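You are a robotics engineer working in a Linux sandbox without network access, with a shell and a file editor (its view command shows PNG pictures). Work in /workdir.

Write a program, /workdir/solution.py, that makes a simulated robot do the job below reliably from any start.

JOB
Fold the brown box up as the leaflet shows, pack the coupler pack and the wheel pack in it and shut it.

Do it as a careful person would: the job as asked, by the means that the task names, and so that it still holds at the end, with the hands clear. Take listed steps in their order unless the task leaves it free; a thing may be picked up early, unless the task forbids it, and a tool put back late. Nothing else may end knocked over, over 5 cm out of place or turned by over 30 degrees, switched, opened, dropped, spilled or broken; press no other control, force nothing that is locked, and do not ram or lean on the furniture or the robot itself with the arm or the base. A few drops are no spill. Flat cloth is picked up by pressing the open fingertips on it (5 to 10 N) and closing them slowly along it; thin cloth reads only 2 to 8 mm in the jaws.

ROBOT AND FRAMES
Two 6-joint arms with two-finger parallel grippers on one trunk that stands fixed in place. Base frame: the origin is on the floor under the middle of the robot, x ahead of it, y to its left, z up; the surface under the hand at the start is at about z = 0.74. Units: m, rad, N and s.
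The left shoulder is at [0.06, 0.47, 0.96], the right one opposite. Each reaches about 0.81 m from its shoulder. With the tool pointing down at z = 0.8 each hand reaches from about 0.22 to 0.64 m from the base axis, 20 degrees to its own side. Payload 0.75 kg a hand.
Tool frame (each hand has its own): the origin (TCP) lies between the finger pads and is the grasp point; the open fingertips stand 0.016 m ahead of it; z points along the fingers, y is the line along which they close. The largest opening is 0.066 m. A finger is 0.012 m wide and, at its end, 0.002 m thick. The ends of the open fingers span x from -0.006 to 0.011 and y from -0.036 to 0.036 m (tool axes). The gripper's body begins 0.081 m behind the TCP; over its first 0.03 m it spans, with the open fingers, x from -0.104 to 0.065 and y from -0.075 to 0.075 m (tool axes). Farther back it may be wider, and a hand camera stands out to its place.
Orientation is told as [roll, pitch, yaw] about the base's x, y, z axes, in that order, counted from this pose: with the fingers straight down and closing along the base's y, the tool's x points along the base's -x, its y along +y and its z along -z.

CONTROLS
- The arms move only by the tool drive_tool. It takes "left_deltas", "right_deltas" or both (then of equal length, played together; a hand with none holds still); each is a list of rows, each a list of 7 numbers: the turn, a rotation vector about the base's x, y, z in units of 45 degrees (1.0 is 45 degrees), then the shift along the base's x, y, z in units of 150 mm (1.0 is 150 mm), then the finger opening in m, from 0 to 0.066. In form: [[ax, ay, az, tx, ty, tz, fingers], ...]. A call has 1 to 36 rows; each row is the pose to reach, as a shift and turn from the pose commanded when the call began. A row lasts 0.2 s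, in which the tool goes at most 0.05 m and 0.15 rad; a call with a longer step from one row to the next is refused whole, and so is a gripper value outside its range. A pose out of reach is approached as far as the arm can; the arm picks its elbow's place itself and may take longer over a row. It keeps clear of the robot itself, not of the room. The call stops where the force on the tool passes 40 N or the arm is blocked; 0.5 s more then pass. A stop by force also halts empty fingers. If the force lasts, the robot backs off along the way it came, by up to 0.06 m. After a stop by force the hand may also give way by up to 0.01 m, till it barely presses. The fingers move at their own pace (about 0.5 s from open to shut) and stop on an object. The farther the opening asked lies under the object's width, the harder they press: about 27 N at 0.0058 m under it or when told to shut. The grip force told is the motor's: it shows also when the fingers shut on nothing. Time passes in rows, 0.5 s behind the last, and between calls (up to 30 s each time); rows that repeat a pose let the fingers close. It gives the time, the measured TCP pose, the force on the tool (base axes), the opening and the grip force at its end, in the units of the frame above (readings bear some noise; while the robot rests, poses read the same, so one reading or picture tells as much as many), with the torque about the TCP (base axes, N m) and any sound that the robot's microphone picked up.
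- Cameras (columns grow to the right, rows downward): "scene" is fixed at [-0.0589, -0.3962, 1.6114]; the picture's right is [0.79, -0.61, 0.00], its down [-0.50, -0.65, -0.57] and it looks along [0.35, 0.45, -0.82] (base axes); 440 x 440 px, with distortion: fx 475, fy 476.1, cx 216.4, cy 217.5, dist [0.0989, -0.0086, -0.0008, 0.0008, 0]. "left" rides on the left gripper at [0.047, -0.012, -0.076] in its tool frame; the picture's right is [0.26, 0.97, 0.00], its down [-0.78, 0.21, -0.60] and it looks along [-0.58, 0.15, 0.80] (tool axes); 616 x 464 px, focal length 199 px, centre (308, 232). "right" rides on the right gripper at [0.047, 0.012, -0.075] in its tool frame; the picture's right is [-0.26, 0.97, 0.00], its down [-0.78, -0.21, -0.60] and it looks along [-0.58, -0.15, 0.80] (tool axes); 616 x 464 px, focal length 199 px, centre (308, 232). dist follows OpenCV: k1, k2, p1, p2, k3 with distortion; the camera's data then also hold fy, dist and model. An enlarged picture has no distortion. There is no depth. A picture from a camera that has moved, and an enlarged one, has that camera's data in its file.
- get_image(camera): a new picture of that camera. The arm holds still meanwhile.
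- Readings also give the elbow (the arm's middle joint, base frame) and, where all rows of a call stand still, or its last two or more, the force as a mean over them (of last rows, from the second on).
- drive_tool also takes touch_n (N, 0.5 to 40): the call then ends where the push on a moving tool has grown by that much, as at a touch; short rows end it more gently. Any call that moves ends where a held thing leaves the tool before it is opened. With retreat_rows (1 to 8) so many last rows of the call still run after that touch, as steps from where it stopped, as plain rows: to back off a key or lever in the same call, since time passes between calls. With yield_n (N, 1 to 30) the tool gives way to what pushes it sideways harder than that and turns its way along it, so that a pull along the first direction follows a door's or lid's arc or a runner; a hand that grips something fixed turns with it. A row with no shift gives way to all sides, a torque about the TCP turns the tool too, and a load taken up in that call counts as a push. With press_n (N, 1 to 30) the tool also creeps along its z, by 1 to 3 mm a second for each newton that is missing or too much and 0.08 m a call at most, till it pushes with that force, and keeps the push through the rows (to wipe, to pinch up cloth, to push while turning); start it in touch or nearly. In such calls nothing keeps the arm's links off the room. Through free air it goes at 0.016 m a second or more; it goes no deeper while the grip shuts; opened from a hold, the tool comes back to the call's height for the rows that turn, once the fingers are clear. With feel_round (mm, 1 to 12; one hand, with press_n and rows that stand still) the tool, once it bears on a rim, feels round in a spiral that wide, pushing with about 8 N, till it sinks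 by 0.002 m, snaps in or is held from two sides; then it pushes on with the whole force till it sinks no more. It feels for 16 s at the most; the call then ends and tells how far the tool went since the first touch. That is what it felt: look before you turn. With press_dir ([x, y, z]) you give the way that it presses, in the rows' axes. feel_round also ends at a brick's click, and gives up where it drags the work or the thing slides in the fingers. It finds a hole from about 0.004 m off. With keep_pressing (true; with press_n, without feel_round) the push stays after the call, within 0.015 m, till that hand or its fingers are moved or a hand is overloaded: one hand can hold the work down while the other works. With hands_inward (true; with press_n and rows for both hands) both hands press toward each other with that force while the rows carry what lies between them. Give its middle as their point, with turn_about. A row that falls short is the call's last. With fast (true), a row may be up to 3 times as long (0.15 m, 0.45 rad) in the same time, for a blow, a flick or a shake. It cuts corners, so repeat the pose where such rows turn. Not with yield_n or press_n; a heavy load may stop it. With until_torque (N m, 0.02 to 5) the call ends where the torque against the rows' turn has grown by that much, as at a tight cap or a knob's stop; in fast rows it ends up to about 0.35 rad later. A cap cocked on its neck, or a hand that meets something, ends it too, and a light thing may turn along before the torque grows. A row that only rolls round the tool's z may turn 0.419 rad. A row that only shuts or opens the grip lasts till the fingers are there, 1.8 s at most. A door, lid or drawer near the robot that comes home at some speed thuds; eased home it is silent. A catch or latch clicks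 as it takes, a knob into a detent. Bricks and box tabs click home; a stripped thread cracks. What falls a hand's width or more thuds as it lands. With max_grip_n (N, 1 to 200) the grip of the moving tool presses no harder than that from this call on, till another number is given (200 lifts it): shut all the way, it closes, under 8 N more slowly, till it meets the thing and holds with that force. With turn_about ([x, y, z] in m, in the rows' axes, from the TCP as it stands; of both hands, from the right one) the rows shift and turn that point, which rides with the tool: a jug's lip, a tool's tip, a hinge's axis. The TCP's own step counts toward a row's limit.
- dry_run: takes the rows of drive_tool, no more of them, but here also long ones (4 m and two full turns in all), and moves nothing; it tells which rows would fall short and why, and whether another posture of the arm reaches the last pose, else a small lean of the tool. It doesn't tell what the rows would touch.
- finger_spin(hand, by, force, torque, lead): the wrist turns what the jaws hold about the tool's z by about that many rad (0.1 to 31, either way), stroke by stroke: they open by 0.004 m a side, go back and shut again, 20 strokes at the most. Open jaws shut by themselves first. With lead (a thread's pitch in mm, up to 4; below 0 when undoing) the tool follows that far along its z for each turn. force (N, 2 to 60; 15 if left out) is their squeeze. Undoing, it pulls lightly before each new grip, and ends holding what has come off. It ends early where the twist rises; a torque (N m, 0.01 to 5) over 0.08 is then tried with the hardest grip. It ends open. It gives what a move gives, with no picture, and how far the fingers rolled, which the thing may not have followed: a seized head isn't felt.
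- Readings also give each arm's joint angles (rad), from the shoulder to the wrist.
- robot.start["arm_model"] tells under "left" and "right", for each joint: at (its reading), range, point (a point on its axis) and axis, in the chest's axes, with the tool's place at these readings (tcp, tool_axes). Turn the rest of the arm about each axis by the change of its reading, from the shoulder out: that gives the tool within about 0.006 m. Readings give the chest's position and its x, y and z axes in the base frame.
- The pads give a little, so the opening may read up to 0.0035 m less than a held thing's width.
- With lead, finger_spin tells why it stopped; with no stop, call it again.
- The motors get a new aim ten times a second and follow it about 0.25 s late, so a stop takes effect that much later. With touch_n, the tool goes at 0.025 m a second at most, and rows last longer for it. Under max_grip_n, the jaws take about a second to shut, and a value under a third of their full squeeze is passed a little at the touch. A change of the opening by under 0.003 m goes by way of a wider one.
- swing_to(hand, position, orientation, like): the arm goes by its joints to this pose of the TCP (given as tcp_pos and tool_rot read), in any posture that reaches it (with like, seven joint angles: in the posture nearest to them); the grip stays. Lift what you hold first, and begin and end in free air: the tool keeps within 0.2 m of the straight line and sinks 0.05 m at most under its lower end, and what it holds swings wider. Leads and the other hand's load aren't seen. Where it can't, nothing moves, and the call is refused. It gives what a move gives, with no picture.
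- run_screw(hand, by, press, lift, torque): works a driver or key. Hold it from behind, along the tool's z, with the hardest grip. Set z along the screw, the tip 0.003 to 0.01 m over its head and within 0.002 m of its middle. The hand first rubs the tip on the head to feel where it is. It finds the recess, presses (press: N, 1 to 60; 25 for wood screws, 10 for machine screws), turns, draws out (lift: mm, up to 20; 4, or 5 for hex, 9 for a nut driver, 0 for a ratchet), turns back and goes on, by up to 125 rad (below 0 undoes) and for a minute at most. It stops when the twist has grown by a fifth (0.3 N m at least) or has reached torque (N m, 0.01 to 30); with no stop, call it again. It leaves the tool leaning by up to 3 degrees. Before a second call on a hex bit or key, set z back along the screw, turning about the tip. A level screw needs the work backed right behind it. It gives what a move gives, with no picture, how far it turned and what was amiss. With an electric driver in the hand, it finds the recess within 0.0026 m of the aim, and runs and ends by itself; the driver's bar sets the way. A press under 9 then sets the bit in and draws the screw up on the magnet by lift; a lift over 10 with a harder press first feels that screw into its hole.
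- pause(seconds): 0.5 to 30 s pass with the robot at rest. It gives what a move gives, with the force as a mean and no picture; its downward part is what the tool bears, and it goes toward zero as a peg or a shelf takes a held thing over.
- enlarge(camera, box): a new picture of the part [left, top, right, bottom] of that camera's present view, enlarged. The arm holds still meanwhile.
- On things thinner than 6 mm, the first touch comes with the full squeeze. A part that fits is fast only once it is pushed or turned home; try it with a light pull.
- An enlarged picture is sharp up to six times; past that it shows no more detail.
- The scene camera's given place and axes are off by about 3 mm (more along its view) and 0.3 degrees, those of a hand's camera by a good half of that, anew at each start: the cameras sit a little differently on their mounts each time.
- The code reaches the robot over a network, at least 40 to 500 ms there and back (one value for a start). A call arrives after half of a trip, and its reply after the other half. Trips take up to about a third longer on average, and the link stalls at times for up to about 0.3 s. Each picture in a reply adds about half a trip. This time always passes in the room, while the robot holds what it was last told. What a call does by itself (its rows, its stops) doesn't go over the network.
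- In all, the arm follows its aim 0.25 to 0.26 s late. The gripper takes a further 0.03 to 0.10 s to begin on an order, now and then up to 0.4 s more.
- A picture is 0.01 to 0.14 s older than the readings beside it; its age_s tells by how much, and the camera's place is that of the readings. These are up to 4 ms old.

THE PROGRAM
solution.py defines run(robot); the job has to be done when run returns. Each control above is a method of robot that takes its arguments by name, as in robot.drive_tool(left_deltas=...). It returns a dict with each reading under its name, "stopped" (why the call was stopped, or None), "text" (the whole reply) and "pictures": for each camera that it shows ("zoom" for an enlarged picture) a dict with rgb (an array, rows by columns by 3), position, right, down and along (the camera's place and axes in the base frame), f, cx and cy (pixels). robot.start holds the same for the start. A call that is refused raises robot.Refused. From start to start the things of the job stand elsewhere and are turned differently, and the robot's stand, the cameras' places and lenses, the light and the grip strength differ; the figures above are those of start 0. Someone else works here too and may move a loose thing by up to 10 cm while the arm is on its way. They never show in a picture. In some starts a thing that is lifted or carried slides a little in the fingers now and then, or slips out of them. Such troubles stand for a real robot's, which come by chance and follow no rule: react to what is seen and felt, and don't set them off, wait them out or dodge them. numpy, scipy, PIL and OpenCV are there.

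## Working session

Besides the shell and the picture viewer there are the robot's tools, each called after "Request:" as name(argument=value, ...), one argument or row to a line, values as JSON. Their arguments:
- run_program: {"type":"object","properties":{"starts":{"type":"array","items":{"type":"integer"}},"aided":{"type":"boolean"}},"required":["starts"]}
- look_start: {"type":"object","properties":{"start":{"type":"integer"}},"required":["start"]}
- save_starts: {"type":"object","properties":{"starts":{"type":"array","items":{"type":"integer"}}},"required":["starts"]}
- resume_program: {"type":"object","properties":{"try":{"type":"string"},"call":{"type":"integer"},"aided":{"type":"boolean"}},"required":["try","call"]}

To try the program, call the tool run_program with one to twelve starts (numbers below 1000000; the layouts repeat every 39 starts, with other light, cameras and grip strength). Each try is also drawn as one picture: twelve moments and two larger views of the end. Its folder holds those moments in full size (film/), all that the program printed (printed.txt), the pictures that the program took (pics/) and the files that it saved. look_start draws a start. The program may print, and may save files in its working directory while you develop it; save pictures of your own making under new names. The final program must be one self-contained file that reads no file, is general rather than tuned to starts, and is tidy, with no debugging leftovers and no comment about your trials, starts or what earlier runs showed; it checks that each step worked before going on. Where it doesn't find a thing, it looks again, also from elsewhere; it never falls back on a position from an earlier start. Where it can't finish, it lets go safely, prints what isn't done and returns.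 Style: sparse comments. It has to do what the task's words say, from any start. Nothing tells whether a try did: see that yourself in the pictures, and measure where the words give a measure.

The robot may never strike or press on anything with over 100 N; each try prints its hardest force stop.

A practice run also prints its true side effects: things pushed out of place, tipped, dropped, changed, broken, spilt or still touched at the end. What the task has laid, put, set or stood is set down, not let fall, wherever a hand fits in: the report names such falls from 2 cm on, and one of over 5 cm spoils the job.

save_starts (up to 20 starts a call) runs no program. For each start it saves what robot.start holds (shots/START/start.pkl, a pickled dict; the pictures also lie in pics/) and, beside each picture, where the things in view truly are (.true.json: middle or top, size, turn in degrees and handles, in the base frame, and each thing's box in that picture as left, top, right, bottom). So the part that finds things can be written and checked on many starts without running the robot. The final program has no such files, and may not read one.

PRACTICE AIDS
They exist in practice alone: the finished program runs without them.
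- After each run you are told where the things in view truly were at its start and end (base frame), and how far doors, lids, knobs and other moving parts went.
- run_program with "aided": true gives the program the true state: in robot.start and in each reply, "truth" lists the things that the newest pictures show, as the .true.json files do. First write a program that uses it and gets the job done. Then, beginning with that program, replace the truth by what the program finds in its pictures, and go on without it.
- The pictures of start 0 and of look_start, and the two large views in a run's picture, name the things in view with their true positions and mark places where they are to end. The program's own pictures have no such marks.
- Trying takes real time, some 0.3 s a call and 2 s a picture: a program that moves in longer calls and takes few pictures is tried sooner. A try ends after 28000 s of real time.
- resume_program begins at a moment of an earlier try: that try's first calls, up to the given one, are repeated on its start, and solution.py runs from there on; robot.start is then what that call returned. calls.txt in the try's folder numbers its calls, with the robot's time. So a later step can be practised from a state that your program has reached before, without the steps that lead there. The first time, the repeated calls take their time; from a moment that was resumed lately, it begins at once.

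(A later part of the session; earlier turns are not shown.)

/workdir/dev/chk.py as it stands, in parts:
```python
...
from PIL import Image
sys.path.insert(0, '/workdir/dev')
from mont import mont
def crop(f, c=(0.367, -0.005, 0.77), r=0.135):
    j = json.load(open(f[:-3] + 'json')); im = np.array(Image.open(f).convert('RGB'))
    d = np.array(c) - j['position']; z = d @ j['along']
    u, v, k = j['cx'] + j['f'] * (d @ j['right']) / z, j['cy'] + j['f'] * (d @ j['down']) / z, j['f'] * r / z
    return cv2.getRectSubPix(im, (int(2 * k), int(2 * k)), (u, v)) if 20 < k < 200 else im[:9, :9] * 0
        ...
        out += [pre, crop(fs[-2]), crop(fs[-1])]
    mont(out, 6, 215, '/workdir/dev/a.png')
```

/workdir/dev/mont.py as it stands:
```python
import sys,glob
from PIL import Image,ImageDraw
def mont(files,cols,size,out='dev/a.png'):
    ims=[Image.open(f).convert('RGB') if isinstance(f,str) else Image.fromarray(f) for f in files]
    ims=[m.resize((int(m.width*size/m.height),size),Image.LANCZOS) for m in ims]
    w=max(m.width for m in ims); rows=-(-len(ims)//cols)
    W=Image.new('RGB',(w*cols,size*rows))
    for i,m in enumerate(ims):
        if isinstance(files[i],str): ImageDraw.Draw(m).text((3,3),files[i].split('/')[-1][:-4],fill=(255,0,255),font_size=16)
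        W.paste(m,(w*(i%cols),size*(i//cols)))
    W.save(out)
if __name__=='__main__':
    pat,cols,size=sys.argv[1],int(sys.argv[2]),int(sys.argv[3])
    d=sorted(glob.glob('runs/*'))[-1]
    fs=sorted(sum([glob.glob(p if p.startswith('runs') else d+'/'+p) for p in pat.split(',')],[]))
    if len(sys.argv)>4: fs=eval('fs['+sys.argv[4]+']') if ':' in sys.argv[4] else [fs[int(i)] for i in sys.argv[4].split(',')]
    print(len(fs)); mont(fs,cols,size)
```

Request:
run_program(
  starts=[1050,1051,1052,1053,1054,1055,1056,1057,1058,1059,1060,1061],
  aided=false,
)

```text
start 1050: the program ran to its end; ended at 702 s after 253 calls; force stops 0; side effects: none; picture: runs/081_start1050/film.png
truly, at the start (base frame, m): brown box middle [0.387, 0.026, 0.741], turned -25.0 degrees; coupler pack middle [0.569, 0.377, 0.748], turned -59.0 degrees; brown box inside top [0.388, 0.027, 0.743], turned -25.0 degrees; wheel pack middle [0.316, -0.22, 0.748], turned -59.0 degrees; brown box inner wall middle [0.324, -0.112, 0.741], turned to -0.0 degrees (shut 90.0, open 0.0); brown box wall top middle [0.336, -0.086, 0.741], turned to -0.0 degrees (shut 90.0, open 0.0); brown box front wall middle [0.348, -0.06, 0.741], turned to -0.0 degrees (shut 90.0, open 0.0); brown box lid flap middle [0.5, 0.27, 0.741], turned to 0.0 degrees (shut 90.0, open 0.0); brown box left lid wing middle [0.365, 0.243, 0.741], turned to 0.0 degrees (shut 90.0, open 0.0); brown box right front ear middle [0.458, -0.111, 0.741], turned to -0.0 degrees (shut 90.0, open 0.0); brown box left front ear middle [0.237, -0.009, 0.741], turned to -0.0 degrees (shut 90.0, open 0.0); brown box lid middle [0.465, 0.193, 0.741], turned to -0.0 degrees (shut 90.0, open 0.0); brown box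 right side middle [0.498, -0.025, 0.741], turned to 0.0 degrees (shut 90.0, open 0.0); brown box left side middle [0.277, 0.077, 0.741], turned to 0.0 degrees (shut 90.0, open 0.0); brown box left back ear middle [0.316, 0.163, 0.741], turned to 0.0 degrees (shut 90.0, open 0.0); brown box back wall middle [0.427, 0.112, 0.741], turned to -0.0 degrees (shut 90.0, open 0.0)
truly, at the end (base frame, m): brown box wall top middle [0.36, -0.084, 0.793], turned to 88.7 degrees (shut 90.0, open 0.0); brown box front wall middle [0.359, -0.088, 0.767], turned to 89.4 degrees (shut 90.0, open 0.0); brown box lid flap middle [0.36, -0.076, 0.769], turned to 86.5 degrees (shut 90.0, open 0.0); brown box inner wall middle [0.36, -0.081, 0.768], turned to 90.5 degrees (shut 90.0, open 0.0); brown box lid middle [0.363, -0.011, 0.792], turned to 93.3 degrees (shut 90.0, open 0.0); brown box left lid wing middle [0.271, -0.01, 0.772], turned to 90.3 degrees (shut 90.0, open 0.0); brown box left side middle [0.266, -0.014, 0.767], turned to 90.0 degrees (shut 90.0, open 0.0); brown box right side middle [0.459, -0.023, 0.767], turned to 89.9 degrees (shut 90.0, open 0.0); brown box back wall middle [0.366, 0.052, 0.767], turned to 87.6 degrees (shut 90.0, open 0.0)
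truly, parts that move: brown box inner wall turns from 90 (shut) to 0 (open) degrees: -0 at the start, -0 to 109.7 on the way, 90.5 at the end; brown box wall top turns from 90 (shut) to 0 (open) degrees: -0 at the start, -0.1 to 97.2 on the way, 88.7 at the end; brown box front wall turns from 90 (shut) to 0 (open) degrees: -0 at the start, -4.2 to 90.6 on the way, 89.4 at the end; brown box lid flap turns from 90 (shut) to 0 (open) degrees: 0 at the start, -26.9 to 119 on the way, 86.5 at the end; brown box left lid wing turns from 90 (shut) to 0 (open) degrees: 0 at the start, 0 to 153.9 on the way, 90.3 at the end; brown box right front ear turns from 90 (shut) to 0 (open) degrees: -0 at the start, -62.2 to 141.5 on the way, 89.6 at the end; brown box left front ear turns from 90 (shut) to 0 (open) degrees: -0 at the start, -69 to 143.4 on the way, 89.6 at the end; brown box lid turns from 90 (shut) to 0 (open) degrees: -0 at the start, -3.9 to 93.3 on the way, 93.3 at the end
The box is folded, packed and shut.

start 1051: the program ran to its end; ended at 801 s after 243 calls; force stops 0; side effects: none; picture: runs/081_start1051/film.png
truly, at the start (base frame, m): brown box middle [0.291, -0.096, 0.741], turned 4.0 degrees; coupler pack middle [0.33, 0.28, 0.748], turned 27.0 degrees; brown box inside top [0.291, -0.095, 0.743], turned 4.0 degrees; wheel pack middle [0.369, -0.378, 0.748], turned 176.0 degrees; brown box right front ear middle [0.42, -0.182, 0.741], turned to -0.0 degrees (shut 90.0, open 0.0); brown box inner wall middle [0.302, -0.248, 0.741], turned to -0.0 degrees (shut 90.0, open 0.0); brown box back wall middle [0.284, -0.002, 0.741], turned to -0.0 degrees (shut 90.0, open 0.0); brown box wall top middle [0.3, -0.22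, 0.741], turned to -0.0 degrees (shut 90.0, open 0.0); brown box lid middle [0.277, 0.087, 0.741], turned to 0.0 degrees (shut 90.0, open 0.0); brown box front wall middle [0.298, -0.191, 0.741], turned to -0.0 degrees (shut 90.0, open 0.0); brown box right lid wing middle [0.388, 0.099, 0.741], turned to 0.0 degrees (shut 90.0, open 0.0); brown box right back ear middle [0.405, 0.007, 0.741], turned to 0.0 degrees (shut 90.0, open 0.0); brown box left lid wing middle [0.166, 0.082, 0.741], turned to 0.0 degrees (shut 90.0, open 0.0); brown box lid flap middle [0.271, 0.172, 0.741], turned to 0.0 degrees (shut 90.0, open 0.0); brown box left back ear middle [0.162, -0.012, 0.741], turned to 0.0 degrees (shut 90.0, open 0.0); brown box right side middle [0.413, -0.087, 0.741], turned to 0.0 degrees (shut 90.0, open 0.0)
truly, at the end (base frame, m): brown box wall top middle [0.359, -0.081, 0.793], turned to 89.4 degrees (shut 90.0, open 0.0); brown box front wall middle [0.359, -0.085, 0.767], turned to 89.4 degrees (shut 90.0, open 0.0); brown box inner wall middle [0.359, -0.077, 0.767], turned to 89.8 degrees (shut 90.0, open 0.0); brown box lid flap middle [0.359, -0.073, 0.767], turned to 85.6 degrees (shut 90.0, open 0.0); brown box lid middle [0.362, -0.008, 0.79], turned to 94.1 degrees (shut 90.0, open 0.0); brown box right side middle [0.458, -0.019, 0.767], turned to 90.0 degrees (shut 90.0, open 0.0); brown box left lid wing middle [0.269, -0.007, 0.771], turned to 89.7 degrees (shut 90.0, open 0.0); brown box back wall middle [0.364, 0.055, 0.767], turned to 87.6 degrees (shut 90.0, open 0.0); brown box left side middle [0.265, -0.012, 0.767], turned to 90.0 degrees (shut 90.0, open 0.0); box leaflet middle [0.675, 0.019, 0.873], turned -80.0 degrees
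truly, parts that move: brown box right front ear turns from 90 (shut) to 0 (open) degrees: -0 at the start, -71.7 to 142.5 on the way, 89.6 at the end; brown box inner wall turns from 90 (shut) to 0 (open) degrees: -0 at the start, -0 to 109.3 on the way, 89.8 at the end; brown box back wall turns from 90 (shut) to 0 (open) degrees: -0 at the start, -2.5 to 90.5 on the way, 87.6 at the end; brown box wall top turns from 90 (shut) to 0 (open) degrees: -0 at the start, -0.1 to 97.3 on the way, 89.4 at the end; brown box lid turns from 90 (shut) to 0 (open) degrees: 0 at the start, -7.4 to 94.9 on the way, 94.1 at the end; brown box front wall turns from 90 (shut) to 0 (open) degrees: -0 at the start, -4.4 to 90.5 on the way, 89.4 at the end; brown box right lid wing turns from 90 (shut) to 0 (open) degrees: 0 at the start, 0 to 151.4 on the way, 89.2 at the end; brown box right back ear turns from 90 (shut) to 0 (open) degrees: 0 at the start, -71.7 to 149.5 on the way, 89.5 at the end
The box is folded, packed and shut.

start 1052: the program ran to its end; ended at 669 s after 232 calls; force stops 0; side effects: none; picture: runs/081_start1052/film.png
truly, at the start (base frame, m): brown box middle [0.46, -0.09, 0.741], turned -2.0 degrees; coupler pack middle [0.294, 0.383, 0.748], turned -5.0 degrees; brown box inside top [0.46, -0.089, 0.743], turned -2.0 degrees; wheel pack middle [0.417, -0.341, 0.748], turned 75.0 degrees; brown box left front ear middle [0.334, -0.18, 0.741], turned to -0.0 degrees (shut 90.0, open 0.0); brown box left lid wing middle [0.357, 0.102, 0.741], turned to 0.0 degrees (shut 90.0, open 0.0); brown box front wall middle [0.456, -0.185, 0.741], turned to -0.0 degrees (shut 90.0, open 0.0); brown box wall top middle [0.455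, -0.214, 0.741], turned to -0.0 degrees (shut 90.0, open 0.0); brown box inner wall middle [0.454, -0.242, 0.741], turned to -0.0 degrees (shut 90.0, open 0.0); brown box left side middle [0.338, -0.085, 0.741], turned to 0.0 degrees (shut 90.0, open 0.0); brown box left back ear middle [0.342, 0.009, 0.741], turned to 0.0 degrees (shut 90.0, open 0.0); brown box lid middle [0.468, 0.094, 0.741], turned to -0.0 degrees (shut 90.0, open 0.0); brown box lid flap middle [0.472, 0.179, 0.741], turned to 0.0 degrees (shut 90.0, open 0.0); brown box back wall middle [0.464, 0.004, 0.741], turned to -0.0 degrees (shut 90.0, open 0.0); brown box right front ear middle [0.578, -0.191, 0.741], turned to -0.0 degrees (shut 90.0, open 0.0); brown box right side middle [0.582, -0.096, 0.741], turned to 0.0 degrees (shut 90.0, open 0.0)
truly, at the end (base frame, m): brown box wall top middle [0.362, -0.086, 0.792], turned to 92.5 degrees (shut 90.0, open 0.0); brown box front wall middle [0.362, -0.09, 0.767], turned to 89.5 degrees (shut 90.0, open 0.0); brown box lid flap middle [0.362, -0.078, 0.77], turned to 86.5 degrees (shut 90.0, open 0.0); brown box inner wall middle [0.362, -0.083, 0.767], turned to 86.7 degrees (shut 90.0, open 0.0); brown box lid middle [0.361, -0.013, 0.792], turned to 93.2 degrees (shut 90.0, open 0.0); brown box left lid wing middle [0.269, -0.017, 0.772], turned to 89.3 degrees (shut 90.0, open 0.0); brown box right side middle [0.458, -0.02, 0.767], turned to 90.1 degrees (shut 90.0, open 0.0); brown box left side middle [0.265, -0.021, 0.767], turned to 89.9 degrees (shut 90.0, open 0.0); brown box back wall middle [0.361, 0.05, 0.767], turned to 87.6 degrees (shut 90.0, open 0.0)
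truly, parts that move: brown box left front ear turns from 90 (shut) to 0 (open) degrees: -0 at the start, -69.3 to 143.1 on the way, 89.6 at the end; brown box left lid wing turns from 90 (shut) to 0 (open) degrees: 0 at the start, 0 to 151.9 on the way, 89.3 at the end; brown box front wall turns from 90 (shut) to 0 (open) degrees: -0 at the start, -6 to 90.6 on the way, 89.5 at the end; brown box wall top turns from 90 (shut) to 0 (open) degrees: -0 at the start, -0.1 to 97.5 on the way, 92.5 at the end; brown box inner wall turns from 90 (shut) to 0 (open) degrees: -0 at the start, -0 to 109.3 on the way, 86.7 at the end; brown box left side turns from 90 (shut) to 0 (open) degrees: 0 at the start, 0 to 158.1 on the way, 89.9 at the end; brown box left back ear turns from 90 (shut) to 0 (open) degrees: 0 at the start, -69.2 to 150.7 on the way, 90 at the end; brown box lid turns from 90 (shut) to 0 (open) degrees: -0 at the start, -5.6 to 93.3 on the way, 93.2 at the end
The box is folded, packed and shut.

start 1053: the program ran to its end; ended at 780 s after 261 calls; force stops 0; side effects: none; picture: runs/081_start1053/film.png
truly, at the start (base frame, m): brown box middle [0.331, -0.067, 0.741], turned 9.0 degrees; coupler pack middle [0.415, 0.407, 0.748], turned 114.0 degrees; brown box inside top [0.331, -0.065, 0.743], turned 9.0 degrees; wheel pack middle [0.339, -0.337, 0.748], turned 120.0 degrees; brown box right lid wing middle [0.412, 0.135, 0.741], turned to 0.0 degrees (shut 90.0, open 0.0); brown box lid flap middle [0.29, 0.199, 0.741], turned to 0.0 degrees (shut 90.0, open 0.0); brown box lid middle [0.303, 0.115, 0.741], turned to -0.0 degrees (shut 90.0, open 0.0); brown box wall top middle [0.35, -0.189, 0.741], turned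 to -0.0 degrees (shut 90.0, open 0.0); brown box inner wall middle [0.354, -0.217, 0.741], turned to -0.0 degrees (shut 90.0, open 0.0); brown box front wall middle [0.346, -0.161, 0.741], turned to -0.0 degrees (shut 90.0, open 0.0); brown box right back ear middle [0.437, 0.045, 0.741], turned to 0.0 degrees (shut 90.0, open 0.0); brown box right front ear middle [0.466, -0.142, 0.741], turned to -0.0 degrees (shut 90.0, open 0.0); brown box back wall middle [0.316, 0.027, 0.741], turned to -0.0 degrees (shut 90.0, open 0.0); brown box left front ear middle [0.225, -0.18, 0.741], turned to -0.0 degrees (shut 90.0, open 0.0); brown box left lid wing middle [0.192, 0.101, 0.741], turned to 0.0 degrees (shut 90.0, open 0.0); brown box right side middle [0.452, -0.048, 0.741], turned to 0.0 degrees (shut 90.0, open 0.0)
truly, at the end (base frame, m): brown box wall top middle [0.369, -0.083, 0.793], turned to 87.1 degrees (shut 90.0, open 0.0); brown box front wall middle [0.369, -0.086, 0.767], turned to 89.4 degrees (shut 90.0, open 0.0); brown box lid flap middle [0.369, -0.074, 0.769], turned to 86.4 degrees (shut 90.0, open 0.0); brown box inner wall middle [0.369, -0.079, 0.768], turned to 92.1 degrees (shut 90.0, open 0.0); brown box lid middle [0.371, -0.01, 0.791], turned to 93.4 degrees (shut 90.0, open 0.0); brown box left lid wing middle [0.279, -0.009, 0.772], turned to 89.9 degrees (shut 90.0, open 0.0); brown box left side middle [0.274, -0.014, 0.767], turned to 89.9 degrees (shut 90.0, open 0.0); brown box right side middle [0.467, -0.02, 0.767], turned to 89.9 degrees (shut 90.0, open 0.0); brown box back wall middle [0.373, 0.053, 0.767], turned to 87.6 degrees (shut 90.0, open 0.0); box leaflet middle [0.651, 0.021, 0.873], turned -101.0 degrees
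truly, parts that move: brown box right lid wing turns from 90 (shut) to 0 (open) degrees: 0 at the start, 0 to 152.8 on the way, 89.7 at the end; brown box lid flap turns from 90 (shut) to 0 (open) degrees: 0 at the start, -32.5 to 119.1 on the way, 86.4 at the end; brown box lid turns from 90 (shut) to 0 (open) degrees: -0 at the start, -4 to 94.2 on the way, 93.4 at the end; brown box wall top turns from 90 (shut) to 0 (open) degrees: -0 at the start, -0.3 to 97.3 on the way, 87.1 at the end; brown box inner wall turns from 90 (shut) to 0 (open) degrees: -0 at the start, -0 to 109.3 on the way, 92.1 at the end; brown box front wall turns from 90 (shut) to 0 (open) degrees: -0 at the start, -4.3 to 90.5 on the way, 89.4 at the end; brown box right back ear turns from 90 (shut) to 0 (open) degrees: 0 at the start, -68.2 to 148.2 on the way, 89.7 at the end; brown box right front ear turns from 90 (shut) to 0 (open) degrees: -0 at the start, -68.2 to 142 on the way, 89.6 at the end
The box is folded, packed and shut.

start 1054: the program ran to its end; ended at 670 s after 227 calls; force stops 0; side effects: none; picture: runs/081_start1054/film.png
truly, at the start (base frame, m): brown box middle [0.357, -0.009, 0.741], turned -8.0 degrees; coupler pack middle [0.313, 0.369, 0.748], turned 94.0 degrees; brown box inside top [0.357, -0.008, 0.743], turned -8.0 degrees; wheel pack middle [0.481, -0.398, 0.748], turned 45.0 degrees; brown box wall top middle [0.34, -0.132, 0.741], turned to -0.0 degrees (shut 90.0, open 0.0); brown box inner wall middle [0.337, -0.16, 0.741], turned to -0.0 degrees (shut 90.0, open 0.0); brown box front wall middle [0.344, -0.103, 0.741], turned to -0.0 degrees (shut 90.0, open 0.0); brown box back wall middle [0.37, 0.084,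 0.741], turned to -0.0 degrees (shut 90.0, open 0.0); brown box left front ear middle [0.223, -0.087, 0.741], turned to -0.0 degrees (shut 90.0, open 0.0); brown box lid middle [0.382, 0.173, 0.741], turned to -0.0 degrees (shut 90.0, open 0.0); brown box left back ear middle [0.249, 0.1, 0.741], turned to 0.0 degrees (shut 90.0, open 0.0); brown box left lid wing middle [0.272, 0.191, 0.741], turned to 0.0 degrees (shut 90.0, open 0.0); brown box right front ear middle [0.465, -0.12, 0.741], turned to -0.0 degrees (shut 90.0, open 0.0); brown box left side middle [0.236, 0.007, 0.741], turned to 0.0 degrees (shut 90.0, open 0.0); brown box lid flap middle [0.393, 0.257, 0.741], turned to 0.0 degrees (shut 90.0, open 0.0); brown box right lid wing middle [0.492, 0.161, 0.741], turned to 0.0 degrees (shut 90.0, open 0.0)
truly, at the end (base frame, m): brown box wall top middle [0.368, -0.084, 0.793], turned to 88.7 degrees (shut 90.0, open 0.0); brown box front wall middle [0.368, -0.087, 0.767], turned to 89.4 degrees (shut 90.0, open 0.0); brown box inner wall middle [0.368, -0.08, 0.768], turned to 90.5 degrees (shut 90.0, open 0.0); brown box lid flap middle [0.368, -0.075, 0.768], turned to 85.8 degrees (shut 90.0, open 0.0); brown box lid middle [0.372, -0.011, 0.791], turned to 93.9 degrees (shut 90.0, open 0.0); brown box left lid wing middle [0.28, -0.008, 0.772], turned to 89.8 degrees (shut 90.0, open 0.0); brown box left side middle [0.275, -0.012, 0.767], turned to 89.9 degrees (shut 90.0, open 0.0); brown box right side middle [0.468, -0.023, 0.767], turned to 89.9 degrees (shut 90.0, open 0.0); brown box back wall middle [0.375, 0.052, 0.767], turned to 87.6 degrees (shut 90.0, open 0.0); box leaflet middle [0.737, 0.017, 0.873], turned -79.0 degrees
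truly, parts that move: brown box wall top turns from 90 (shut) to 0 (open) degrees: -0 at the start, -0 to 97.6 on the way, 88.7 at the end; brown box inner wall turns from 90 (shut) to 0 (open) degrees: -0 at the start, -0 to 109.4 on the way, 90.5 at the end; brown box front wall turns from 90 (shut) to 0 (open) degrees: -0 at the start, -5.1 to 90.5 on the way, 89.4 at the end; brown box back wall turns from 90 (shut) to 0 (open) degrees: -0 at the start, -4 to 90.5 on the way, 87.6 at the end; brown box left front ear turns from 90 (shut) to 0 (open) degrees: -0 at the start, -57.5 to 142.6 on the way, 89.6 at the end; brown box lid turns from 90 (shut) to 0 (open) degrees: -0 at the start, -5.4 to 95.2 on the way, 93.9 at the end; brown box left back ear turns from 90 (shut) to 0 (open) degrees: 0 at the start, -57.5 to 151.6 on the way, 89.6 at the end; brown box left lid wing turns from 90 (shut) to 0 (open) degrees: 0 at the start, 0 to 153.4 on the way, 89.8 at the end
The box is folded, packed and shut.

start 1055: the program ran to its end; ended at 817 s after 293 calls; force stops 0; side effects: none; picture: runs/081_start1055/film.png
truly, at the start (base frame, m): brown box middle [0.434, 0.014, 0.741], turned -174.0 degrees; coupler pack middle [0.411, 0.297, 0.748], turned 124.0 degrees; brown box inside top [0.434, 0.013, 0.743], turned -174.0 degrees; wheel pack middle [0.331, -0.339, 0.748], turned 115.0 degrees; brown box inner wall middle [0.419, 0.166, 0.741], turned to -0.0 degrees (shut 90.0, open 0.0); brown box wall top middle [0.422, 0.138, 0.741], turned to -0.0 degrees (shut 90.0, open 0.0); brown box front wall middle [0.425, 0.109, 0.741], turned to -0.0 degrees (shut 90.0, open 0.0); brown box right front ear middle [0.303,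 0.097, 0.741], turned to -0.0 degrees (shut 90.0, open 0.0); brown box right lid wing middle [0.341, -0.183, 0.741], turned to 0.0 degrees (shut 90.0, open 0.0); brown box right back ear middle [0.322, -0.091, 0.741], turned to 0.0 degrees (shut 90.0, open 0.0); brown box left front ear middle [0.546, 0.121, 0.741], turned to -0.0 degrees (shut 90.0, open 0.0); brown box right side middle [0.312, 0.003, 0.741], turned to 0.0 degrees (shut 90.0, open 0.0); brown box lid middle [0.452, -0.169, 0.741], turned to -0.0 degrees (shut 90.0, open 0.0); brown box back wall middle [0.443, -0.08, 0.741], turned to -0.0 degrees (shut 90.0, open 0.0); brown box lid flap middle [0.46, -0.254, 0.741], turned to 0.0 degrees (shut 90.0, open 0.0); brown box left side middle [0.556, 0.026, 0.741], turned to 0.0 degrees (shut 90.0, open 0.0)
truly, at the end (base frame, m): brown box wall top middle [0.363, 0.075, 0.793], turned to 87.5 degrees (shut 90.0, open 0.0); brown box front wall middle [0.363, 0.079, 0.767], turned to 89.4 degrees (shut 90.0, open 0.0); brown box inner wall middle [0.363, 0.072, 0.768], turned to 91.7 degrees (shut 90.0, open 0.0); brown box lid flap middle [0.363, 0.067, 0.766], turned to 85.0 degrees (shut 90.0, open 0.0); brown box lid middle [0.366, 0.002, 0.79], turned to 94.7 degrees (shut 90.0, open 0.0); brown box right lid wing middle [0.274, 0.0, 0.771], turned to 89.6 degrees (shut 90.0, open 0.0); brown box right side middle [0.27, 0.005, 0.767], turned to 90.0 degrees (shut 90.0, open 0.0); brown box left side middle [0.463, 0.014, 0.767], turned to 89.8 degrees (shut 90.0, open 0.0); brown box back wall middle [0.369, -0.061, 0.767], turned to 87.6 degrees (shut 90.0, open 0.0); box leaflet middle [0.692, -0.015, 0.873], turned -83.0 degrees
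truly, parts that move: brown box inner wall turns from 90 (shut) to 0 (open) degrees: -0 at the start, -0 to 109.8 on the way, 91.7 at the end; brown box wall top turns from 90 (shut) to 0 (open) degrees: -0 at the start, -0 to 97.4 on the way, 87.5 at the end; brown box front wall turns from 90 (shut) to 0 (open) degrees: -0 at the start, -4.8 to 90.6 on the way, 89.4 at the end; brown box right front ear turns from 90 (shut) to 0 (open) degrees: -0 at the start, -60.4 to 143 on the way, 89.6 at the end; brown box right lid wing turns from 90 (shut) to 0 (open) degrees: 0 at the start, 0 to 153.4 on the way, 89.6 at the end; brown box right back ear turns from 90 (shut) to 0 (open) degrees: 0 at the start, -60.4 to 150.6 on the way, 89.5 at the end; brown box left front ear turns from 90 (shut) to 0 (open) degrees: -0 at the start, -40.3 to 141.4 on the way, 89.6 at the end; brown box right side turns from 90 (shut) to 0 (open) degrees: 0 at the start, 0 to 155.3 on the way, 90 at the end
The box is folded, packed and shut.

start 1056: the program ran to its end; ended at 813 s after 254 calls; force stops 0; side effects: none; picture: runs/081_start1056/film.png
truly, at the start (base frame, m): brown box middle [0.355, -0.056, 0.741], turned -13.0 degrees; coupler pack middle [0.373, 0.331, 0.748], turned -142.0 degrees; brown box inside top [0.355, -0.055, 0.743], turned -13.0 degrees; wheel pack middle [0.402, -0.366, 0.748], turned 102.0 degrees; brown box back wall middle [0.376, 0.036, 0.741], turned to -0.0 degrees (shut 90.0, open 0.0); brown box lid middle [0.396, 0.123, 0.741], turned to -0.0 degrees (shut 90.0, open 0.0); brown box left lid wing middle [0.288, 0.151, 0.741], turned to 0.0 degrees (shut 90.0, open 0.0); brown box left back ear middle [0.257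, 0.063, 0.741], turned to 0.0 degrees (shut 90.0, open 0.0); brown box lid flap middle [0.415, 0.206, 0.741], turned to 0.0 degrees (shut 90.0, open 0.0); brown box left side middle [0.236, -0.029, 0.741], turned to 0.0 degrees (shut 90.0, open 0.0); brown box right lid wing middle [0.505, 0.101, 0.741], turned to 0.0 degrees (shut 90.0, open 0.0); brown box right back ear middle [0.495, 0.008, 0.741], turned to 0.0 degrees (shut 90.0, open 0.0); brown box right side middle [0.474, -0.084, 0.741], turned to 0.0 degrees (shut 90.0, open 0.0); brown box front wall middle [0.334, -0.149, 0.741], turned to -0.0 degrees (shut 90.0, open 0.0); brown box wall top middle [0.328, -0.177, 0.741], turned to -0.0 degrees (shut 90.0, open 0.0); brown box inner wall middle [0.321, -0.205, 0.741], turned to -0.0 degrees (shut 90.0, open 0.0)
truly, at the end (base frame, m): brown box wall top middle [0.363, -0.094, 0.792], turned to 91.2 degrees (shut 90.0, open 0.0); brown box lid flap middle [0.363, -0.086, 0.77], turned to 86.8 degrees (shut 90.0, open 0.0); brown box front wall middle [0.363, -0.098, 0.767], turned to 89.4 degrees (shut 90.0, open 0.0); brown box inner wall middle [0.363, -0.09, 0.767], turned to 88.0 degrees (shut 90.0, open 0.0); brown box lid middle [0.362, -0.021, 0.792], turned to 92.9 degrees (shut 90.0, open 0.0); brown box left side middle [0.266, -0.029, 0.767], turned to 90.1 degrees (shut 90.0, open 0.0); brown box right side middle [0.459, -0.027, 0.767], turned to 90.1 degrees (shut 90.0, open 0.0); brown box back wall middle [0.362, 0.042, 0.767], turned to 87.5 degrees (shut 90.0, open 0.0); box leaflet middle [0.7, 0.046, 0.873], turned -76.0 degrees
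truly, parts that move: brown box back wall turns from 90 (shut) to 0 (open) degrees: -0 at the start, -2.1 to 90.5 on the way, 87.5 at the end; brown box lid turns from 90 (shut) to 0 (open) degrees: -0 at the start, -4.9 to 94.2 on the way, 92.9 at the end; brown box left lid wing turns from 90 (shut) to 0 (open) degrees: 0 at the start, 0 to 152.7 on the way, 89.8 at the end; brown box left back ear turns from 90 (shut) to 0 (open) degrees: 0 at the start, -65.1 to 150.7 on the way, 89.5 at the end; brown box lid flap turns from 90 (shut) to 0 (open) degrees: 0 at the start, -25.4 to 128.1 on the way, 86.8 at the end; brown box left side turns from 90 (shut) to 0 (open) degrees: 0 at the start, 0 to 156.8 on the way, 90.1 at the end; brown box right lid wing turns from 90 (shut) to 0 (open) degrees: 0 at the start, 0 to 152.5 on the way, 89.7 at the end; brown box right back ear turns from 90 (shut) to 0 (open) degrees: 0 at the start, -73.6 to 148.3 on the way, 89.6 at the end
The box is folded, packed and shut.

start 1057: the program ran to its end; ended at 1084 s after 379 calls; force stops 0; side effects: none; picture: runs/081_start1057/film.png
truly, at the start (base frame, m): brown box middle [0.399, 0.007, 0.741], turned -23.0 degrees; coupler pack middle [0.347, 0.333, 0.748], turned 90.0 degrees; brown box inside top [0.399, 0.009, 0.743], turned -23.0 degrees; wheel pack middle [0.423, -0.285, 0.748], turned -15.0 degrees; brown box inner wall middle [0.34, -0.133, 0.741], turned to -0.0 degrees (shut 90.0, open 0.0); brown box wall top middle [0.351, -0.107, 0.741], turned to -0.0 degrees (shut 90.0, open 0.0); brown box front wall middle [0.362, -0.08, 0.741], turned to -0.0 degrees (shut 90.0, open 0.0); brown box right front ear middle [0.474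, -0.128, 0.741], turned to -0.0 degrees (shut 90.0, open 0.0); brown box right side middle [0.511, -0.04, 0.741], turned to 0.0 degrees (shut 90.0, open 0.0); brown box left back ear middle [0.323, 0.141, 0.741], turned to 0.0 degrees (shut 90.0, open 0.0); brown box left front ear middle [0.249, -0.033, 0.741], turned to -0.0 degrees (shut 90.0, open 0.0); brown box left side middle [0.286, 0.055, 0.741], turned to 0.0 degrees (shut 90.0, open 0.0); brown box left lid wing middle [0.369, 0.223, 0.741], turned to 0.0 degrees (shut 90.0, open 0.0); brown box back wall middle [0.435, 0.094, 0.741], turned to -0.0 degrees (shut 90.0, open 0.0); brown box lid middle [0.47, 0.177, 0.741], turned to -0.0 degrees (shut 90.0, open 0.0); brown box right back ear middle [0.548, 0.047, 0.741], turned to 0.0 degrees (shut 90.0, open 0.0)
truly, at the end (base frame, m): brown box wall top middle [0.368, -0.082, 0.793], turned to 88.5 degrees (shut 90.0, open 0.0); brown box front wall middle [0.368, -0.085, 0.767], turned to 89.4 degrees (shut 90.0, open 0.0); brown box inner wall middle [0.368, -0.078, 0.768], turned to 90.7 degrees (shut 90.0, open 0.0); brown box lid flap middle [0.369, -0.073, 0.769], turned to 86.1 degrees (shut 90.0, open 0.0); brown box lid middle [0.372, -0.009, 0.791], turned to 93.7 degrees (shut 90.0, open 0.0); brown box left lid wing middle [0.281, -0.006, 0.772], turned to 91.0 degrees (shut 90.0, open 0.0); brown box left side middle [0.276, -0.01, 0.767], turned to 90.0 degrees (shut 90.0, open 0.0); brown box right side middle [0.468, -0.021, 0.767], turned to 89.9 degrees (shut 90.0, open 0.0); brown box back wall middle [0.376, 0.054, 0.767], turned to 87.6 degrees (shut 90.0, open 0.0); box leaflet middle [0.724, 0.065, 0.873], turned -92.0 degrees
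truly, parts that move: brown box inner wall turns from 90 (shut) to 0 (open) degrees: -0 at the start, -0 to 109.4 on the way, 90.7 at the end; brown box wall top turns from 90 (shut) to 0 (open) degrees: -0 at the start, -0.1 to 97.4 on the way, 88.5 at the end; brown box front wall turns from 90 (shut) to 0 (open) degrees: -0 at the start, -3.1 to 90.5 on the way, 89.4 at the end; brown box right front ear turns from 90 (shut) to 0 (open) degrees: -0 at the start, -61.6 to 142.3 on the way, 89.6 at the end; brown box right side turns from 90 (shut) to 0 (open) degrees: 0 at the start, 0 to 156 on the way, 89.9 at the end; brown box left back ear turns from 90 (shut) to 0 (open) degrees: 0 at the start, -67.6 to 149.7 on the way, 89.7 at the end; brown box left front ear turns from 90 (shut) to 0 (open) degrees: -0 at the start, -67.6 to 142.4 on the way, 89.6 at the end; brown box left side turns from 90 (shut) to 0 (open) degrees: 0 at the start, 0 to 157.5 on the way, 90 at the end
The box is folded, packed and shut.

start 1058: the program ran to its end; ended at 787 s after 258 calls; force stops 0; side effects: none; picture: runs/081_start1058/film.png
truly, at the start (base frame, m): brown box middle [0.347, -0.109, 0.741], turned -38.0 degrees; coupler pack middle [0.477, 0.218, 0.748], turned 138.0 degrees; brown box inside top [0.348, -0.108, 0.743], turned -38.0 degrees; wheel pack middle [0.537, -0.301, 0.748], turned 141.0 degrees; brown box right front ear middle [0.385, -0.259, 0.741], turned to -0.0 degrees (shut 90.0, open 0.0); brown box front wall middle [0.289, -0.184, 0.741], turned to -0.0 degrees (shut 90.0, open 0.0); brown box right side middle [0.444, -0.184, 0.741], turned to 0.0 degrees (shut 90.0, open 0.0); brown box wall top middle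 [0.271, -0.207, 0.741], turned to -0.0 degrees (shut 90.0, open 0.0); brown box inner wall middle [0.254, -0.229, 0.741], turned to -0.0 degrees (shut 90.0, open 0.0); brown box right back ear middle [0.501, -0.109, 0.741], turned to 0.0 degrees (shut 90.0, open 0.0); brown box back wall middle [0.405, -0.034, 0.741], turned to -0.0 degrees (shut 90.0, open 0.0); brown box left lid wing middle [0.373, 0.107, 0.741], turned to 0.0 degrees (shut 90.0, open 0.0); brown box left back ear middle [0.308, 0.04, 0.741], turned to 0.0 degrees (shut 90.0, open 0.0); brown box left front ear middle [0.192, -0.11, 0.741], turned to -0.0 degrees (shut 90.0, open 0.0); brown box left side middle [0.25, -0.034, 0.741], turned to 0.0 degrees (shut 90.0, open 0.0); brown box lid middle [0.459, 0.037, 0.741], turned to -0.0 degrees (shut 90.0, open 0.0)
truly, at the end (base frame, m): brown box wall top middle [0.368, -0.085, 0.792], turned to 92.9 degrees (shut 90.0, open 0.0); brown box front wall middle [0.368, -0.089, 0.767], turned to 89.5 degrees (shut 90.0, open 0.0); brown box lid flap middle [0.369, -0.077, 0.768], turned to 86.0 degrees (shut 90.0, open 0.0); brown box inner wall middle [0.368, -0.082, 0.767], turned to 86.3 degrees (shut 90.0, open 0.0); brown box lid middle [0.372, -0.012, 0.791], turned to 93.7 degrees (shut 90.0, open 0.0); brown box left lid wing middle [0.28, -0.011, 0.772], turned to 89.7 degrees (shut 90.0, open 0.0); brown box left side middle [0.275, -0.015, 0.767], turned to 90.0 degrees (shut 90.0, open 0.0); brown box right side middle [0.468, -0.024, 0.767], turned to 89.9 degrees (shut 90.0, open 0.0); brown box back wall middle [0.375, 0.051, 0.767], turned to 87.6 degrees (shut 90.0, open 0.0); box leaflet middle [0.735, 0.008, 0.873], turned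 -92.0 degrees
truly, parts that move: brown box right front ear turns from 90 (shut) to 0 (open) degrees: -0 at the start, -54.7 to 142.4 on the way, 89.6 at the end; brown box front wall turns from 90 (shut) to 0 (open) degrees: -0 at the start, -4.8 to 90.5 on the way, 89.5 at the end; brown box right side turns from 90 (shut) to 0 (open) degrees: 0 at the start, 0 to 153.9 on the way, 89.9 at the end; brown box wall top turns from 90 (shut) to 0 (open) degrees: -0 at the start, -0.1 to 97.3 on the way, 92.9 at the end; brown box inner wall turns from 90 (shut) to 0 (open) degrees: -0 at the start, -0 to 109.8 on the way, 86.3 at the end; brown box right back ear turns from 90 (shut) to 0 (open) degrees: 0 at the start, -54.6 to 149.1 on the way, 90 at the end; brown box back wall turns from 90 (shut) to 0 (open) degrees: -0 at the start, -3.1 to 90.5 on the way, 87.6 at the end; brown box left lid wing turns from 90 (shut) to 0 (open) degrees: 0 at the start, 0 to 152.1 on the way, 89.7 at the end
The box is folded, packed and shut.

start 1059: the program ran to its end; ended at 724 s after 261 calls; force stops 0; side effects: none; picture: runs/081_start1059/film.png
truly, at the start (base frame, m): brown box middle [0.297, -0.091, 0.741], turned 7.0 degrees; coupler pack middle [0.356, 0.309, 0.748], turned -135.0 degrees; brown box inside top [0.297, -0.09, 0.743], turned 7.0 degrees; wheel pack middle [0.51, -0.394, 0.748], turned -155.0 degrees; brown box inner wall middle [0.315, -0.242, 0.741], turned to -0.0 degrees (shut 90.0, open 0.0); brown box wall top middle [0.312, -0.214, 0.741], turned to -0.0 degrees (shut 90.0, open 0.0); brown box right front ear middle [0.429, -0.171, 0.741], turned to -0.0 degrees (shut 90.0, open 0.0); brown box front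 wall middle [0.308, -0.185, 0.741], turned to -0.0 degrees (shut 90.0, open 0.0); brown box right lid wing middle [0.384, 0.108, 0.741], turned to 0.0 degrees (shut 90.0, open 0.0); brown box lid middle [0.274, 0.092, 0.741], turned to -0.0 degrees (shut 90.0, open 0.0); brown box right back ear middle [0.406, 0.017, 0.741], turned to 0.0 degrees (shut 90.0, open 0.0); brown box back wall middle [0.285, 0.003, 0.741], turned to -0.0 degrees (shut 90.0, open 0.0); brown box lid flap middle [0.264, 0.176, 0.741], turned to 0.0 degrees (shut 90.0, open 0.0); brown box right side middle [0.418, -0.076, 0.741], turned to 0.0 degrees (shut 90.0, open 0.0); brown box left front ear middle [0.187, -0.201, 0.741], turned to -0.0 degrees (shut 90.0, open 0.0); brown box left lid wing middle [0.164, 0.081, 0.741], turned to 0.0 degrees (shut 90.0, open 0.0)
truly, at the end (base frame, m): brown box wall top middle [0.363, -0.093, 0.793], turned to 89.5 degrees (shut 90.0, open 0.0); brown box lid flap middle [0.363, -0.084, 0.771], turned to 86.9 degrees (shut 90.0, open 0.0); brown box front wall middle [0.362, -0.096, 0.767], turned to 89.4 degrees (shut 90.0, open 0.0); brown box inner wall middle [0.363, -0.089, 0.767], turned to 89.7 degrees (shut 90.0, open 0.0); brown box lid middle [0.366, -0.02, 0.792], turned to 92.8 degrees (shut 90.0, open 0.0); brown box left lid wing middle [0.274, -0.018, 0.773], turned to 89.2 degrees (shut 90.0, open 0.0); brown box left side middle [0.27, -0.022, 0.767], turned to 89.9 degrees (shut 90.0, open 0.0); brown box right side middle [0.462, -0.032, 0.767], turned to 89.9 degrees (shut 90.0, open 0.0); brown box back wall middle [0.37, 0.043, 0.767], turned to 87.5 degrees (shut 90.0, open 0.0); box leaflet middle [0.671, -0.028, 0.873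], turned -101.0 degrees
truly, parts that move: brown box inner wall turns from 90 (shut) to 0 (open) degrees: -0 at the start, -0 to 109.7 on the way, 89.7 at the end; brown box wall top turns from 90 (shut) to 0 (open) degrees: -0 at the start, -0.1 to 97.3 on the way, 89.5 at the end; brown box right front ear turns from 90 (shut) to 0 (open) degrees: -0 at the start, -70.5 to 142.7 on the way, 89.6 at the end; brown box front wall turns from 90 (shut) to 0 (open) degrees: -0 at the start, -4.7 to 90.6 on the way, 89.4 at the end; brown box right lid wing turns from 90 (shut) to 0 (open) degrees: 0 at the start, 0 to 154.1 on the way, 90.4 at the end; brown box lid turns from 90 (shut) to 0 (open) degrees: -0 at the start, -6.4 to 93.3 on the way, 92.8 at the end; brown box right back ear turns from 90 (shut) to 0 (open) degrees: 0 at the start, -70.5 to 149.7 on the way, 90 at the end; brown box back wall turns from 90 (shut) to 0 (open) degrees: -0 at the start, -3.3 to 90.5 on the way, 87.5 at the end
While trying to move the coupler pack aside: the coupler pack has moved.
The box is folded, packed and shut.

start 1060: the program ran to its end; ended at 735 s after 245 calls; force stops 0; side effects: none; picture: runs/081_start1060/film.png
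truly, at the start (base frame, m): brown box middle [0.411, -0.176, 0.741], turned -2.0 degrees; coupler pack middle [0.368, 0.237, 0.748], turned -45.0 degrees; brown box inside top [0.411, -0.174, 0.743], turned -2.0 degrees; wheel pack middle [0.627, -0.479, 0.748], turned -51.0 degrees; brown box left lid wing middle [0.306, 0.015, 0.741], turned to 0.0 degrees (shut 90.0, open 0.0); brown box lid middle [0.417, 0.009, 0.741], turned to -0.0 degrees (shut 90.0, open 0.0); brown box lid flap middle [0.419, 0.093, 0.741], turned to 0.0 degrees (shut 90.0, open 0.0); brown box left back ear middle [0.292, -0.078, 0.741], turned to 0.0 degrees (shut 90.0, open 0.0); brown box back wall middle [0.414, -0.081, 0.741], turned to -0.0 degrees (shut 90.0, open 0.0); brown box right lid wing middle [0.528, 0.008, 0.741], turned to 0.0 degrees (shut 90.0, open 0.0); brown box left side middle [0.289, -0.172, 0.741], turned to 0.0 degrees (shut 90.0, open 0.0); brown box right back ear middle [0.536, -0.085, 0.741], turned to 0.0 degrees (shut 90.0, open 0.0); brown box right side middle [0.533, -0.179, 0.741], turned to 0.0 degrees (shut 90.0, open 0.0); brown box left front ear middle [0.286, -0.267, 0.741], turned to -0.0 degrees (shut 90.0, open 0.0); brown box front wall middle [0.408, -0.27, 0.741], turned to -0.0 degrees (shut 90.0, open 0.0); brown box wall top middle [0.407, -0.299, 0.741], turned to -0.0 degrees (shut 90.0, open 0.0)
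truly, at the end (base frame, m): brown box wall top middle [0.36, -0.086, 0.793], turned to 88.7 degrees (shut 90.0, open 0.0); brown box lid flap middle [0.36, -0.078, 0.771], turned to 87.0 degrees (shut 90.0, open 0.0); brown box front wall middle [0.36, -0.089, 0.767], turned to 89.4 degrees (shut 90.0, open 0.0); brown box inner wall middle [0.36, -0.082, 0.768], turned to 90.5 degrees (shut 90.0, open 0.0); brown box lid middle [0.363, -0.013, 0.792], turned to 92.7 degrees (shut 90.0, open 0.0); brown box left lid wing middle [0.271, -0.012, 0.773], turned to 89.2 degrees (shut 90.0, open 0.0); brown box left side middle [0.267, -0.016, 0.767], turned to 90.0 degrees (shut 90.0, open 0.0); brown box right side middle [0.459, -0.024, 0.767], turned to 90.1 degrees (shut 90.0, open 0.0); brown box back wall middle [0.366, 0.05, 0.767], turned to 87.5 degrees (shut 90.0, open 0.0); box leaflet middle [0.717, -0.14, 0.873], turned -86.0 degrees
truly, parts that move: brown box left lid wing turns from 90 (shut) to 0 (open) degrees: 0 at the start, 0 to 151.6 on the way, 89.2 at the end; brown box lid turns from 90 (shut) to 0 (open) degrees: -0 at the start, -2.2 to 92.7 on the way, 92.7 at the end; brown box lid flap turns from 90 (shut) to 0 (open) degrees: 0 at the start, -28.8 to 121.4 on the way, 87 at the end; brown box left back ear turns from 90 (shut) to 0 (open) degrees: 0 at the start, -70.9 to 150.7 on the way, 90 at the end; brown box back wall turns from 90 (shut) to 0 (open) degrees: -0 at the start, -3.3 to 90.5 on the way, 87.5 at the end; brown box right lid wing turns from 90 (shut) to 0 (open) degrees: 0 at the start, 0 to 154.2 on the way, 90.5 at the end; brown box left side turns from 90 (shut) to 0 (open) degrees: 0 at the start, 0 to 158.6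 on the way, 90 at the end; brown box right back ear turns from 90 (shut) to 0 (open) degrees: 0 at the start, -73 to 148.7 on the way, 90 at the end
The box is folded, packed and shut.

start 1061: the program ran to its end; ended at 734 s after 235 calls; force stops 0; side effects: none; picture: runs/081_start1061/film.png
truly, at the start (base frame, m): brown box middle [0.422, -0.024, 0.741], turned 11.0 degrees; coupler pack middle [0.469, 0.348, 0.748], turned -152.0 degrees; brown box inside top [0.422, -0.022, 0.743], turned 11.0 degrees; wheel pack middle [0.448, -0.303, 0.748], turned 58.0 degrees; brown box left lid wing middle [0.278, 0.139, 0.741], turned to 0.0 degrees (shut 90.0, open 0.0); brown box lid middle [0.388, 0.157, 0.741], turned to -0.0 degrees (shut 90.0, open 0.0); brown box lid flap middle [0.372, 0.24, 0.741], turned to 0.0 degrees (shut 90.0, open 0.0); brown box left back ear middle [0.285, 0.046, 0.741], turned to 0.0 degrees (shut 90.0, open 0.0); brown box back wall middle [0.405, 0.069, 0.741], turned to -0.0 degrees (shut 90.0, open 0.0); brown box left side middle [0.302, -0.047, 0.741], turned to 0.0 degrees (shut 90.0, open 0.0); brown box left front ear middle [0.32, -0.14, 0.741], turned to -0.0 degrees (shut 90.0, open 0.0); brown box right lid wing middle [0.497, 0.181, 0.741], turned to 0.0 degrees (shut 90.0, open 0.0); brown box front wall middle [0.44, -0.117, 0.741], turned to -0.0 degrees (shut 90.0, open 0.0); brown box wall top middle [0.445, -0.146, 0.741], turned to -0.0 degrees (shut 90.0, open 0.0); brown box right back ear middle [0.525, 0.091, 0.741], turned to 0.0 degrees (shut 90.0, open 0.0); brown box inner wall middle [0.45, -0.174, 0.741], turned to -0.0 degrees (shut 90.0, open 0.0)
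truly, at the end (base frame, m): brown box middle [0.367, -0.016, 0.741], turned -2.0 degrees; brown box wall top middle [0.365, -0.082, 0.792], turned to 92.4 degrees (shut 90.0, open 0.0); brown box front wall middle [0.365, -0.085, 0.767], turned to 89.5 degrees (shut 90.0, open 0.0); brown box lid flap middle [0.365, -0.073, 0.77], turned to 86.5 degrees (shut 90.0, open 0.0); brown box inner wall middle [0.365, -0.078, 0.767], turned to 86.8 degrees (shut 90.0, open 0.0); brown box lid middle [0.367, -0.009, 0.792], turned to 93.2 degrees (shut 90.0, open 0.0); brown box left side middle [0.27, -0.013, 0.767], turned to 89.9 degrees (shut 90.0, open 0.0); brown box right side middle [0.463, -0.019, 0.767], turned to 89.9 degrees (shut 90.0, open 0.0); brown box back wall middle [0.369, 0.055, 0.767], turned to 87.6 degrees (shut 90.0, open 0.0)
truly, parts that move: brown box left lid wing turns from 90 (shut) to 0 (open) degrees: 0 at the start, 0 to 153.8 on the way, 90.5 at the end; brown box lid turns from 90 (shut) to 0 (open) degrees: -0 at the start, -2.2 to 94.1 on the way, 93.2 at the end; brown box lid flap turns from 90 (shut) to 0 (open) degrees: 0 at the start, -28.2 to 122.2 on the way, 86.5 at the end; brown box left back ear turns from 90 (shut) to 0 (open) degrees: 0 at the start, -57.1 to 150.1 on the way, 89.6 at the end; brown box back wall turns from 90 (shut) to 0 (open) degrees: -0 at the start, -4 to 90.5 on the way, 87.6 at the end; brown box left side turns from 90 (shut) to 0 (open) degrees: 0 at the start, 0 to 154.3 on the way, 89.9 at the end; brown box left front ear turns from 90 (shut) to 0 (open) degrees: -0 at the start, -57.2 to 143.3 on the way, 89.6 at the end; brown box right lid wing turns from 90 (shut) to 0 (open) degrees: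 0 at the start, 0 to 154.9 on the way, 91 at the end
The box is folded, packed and shut.
```

```bash
cd /workdir && python3 dev/chk.py 81 && cp dev/a.png dev/b.png && cat > dev/seq.py <<'E'
"""seq.py RUNDIR [a:b]: the right camera's look pictures, cropped round the box"""
import sys,glob,cv2,os
sys.path.insert(0,'/workdir/dev')
from mont import mont
from chk import crop
fs=sorted(glob.glob(f'/workdir/runs/{sys.argv[1]}/pics/*_right.png'))[7:]
if len(sys.argv)>2: fs=eval(f'fs[{sys.argv[2]}]')
out=[]
for f in fs:
    im=cv2.resize(crop(f,r=0.2),(150,150)); cv2.putText(im,os.path.basename(f)[:3],(2,14),0,0.5,(255,0,255),2); out.append(im)
mont(out,9,150,'/workdir/dev/a.png')
E
python3 dev/seq.py 081_start1057 0:45
```

```text
(no output)
```

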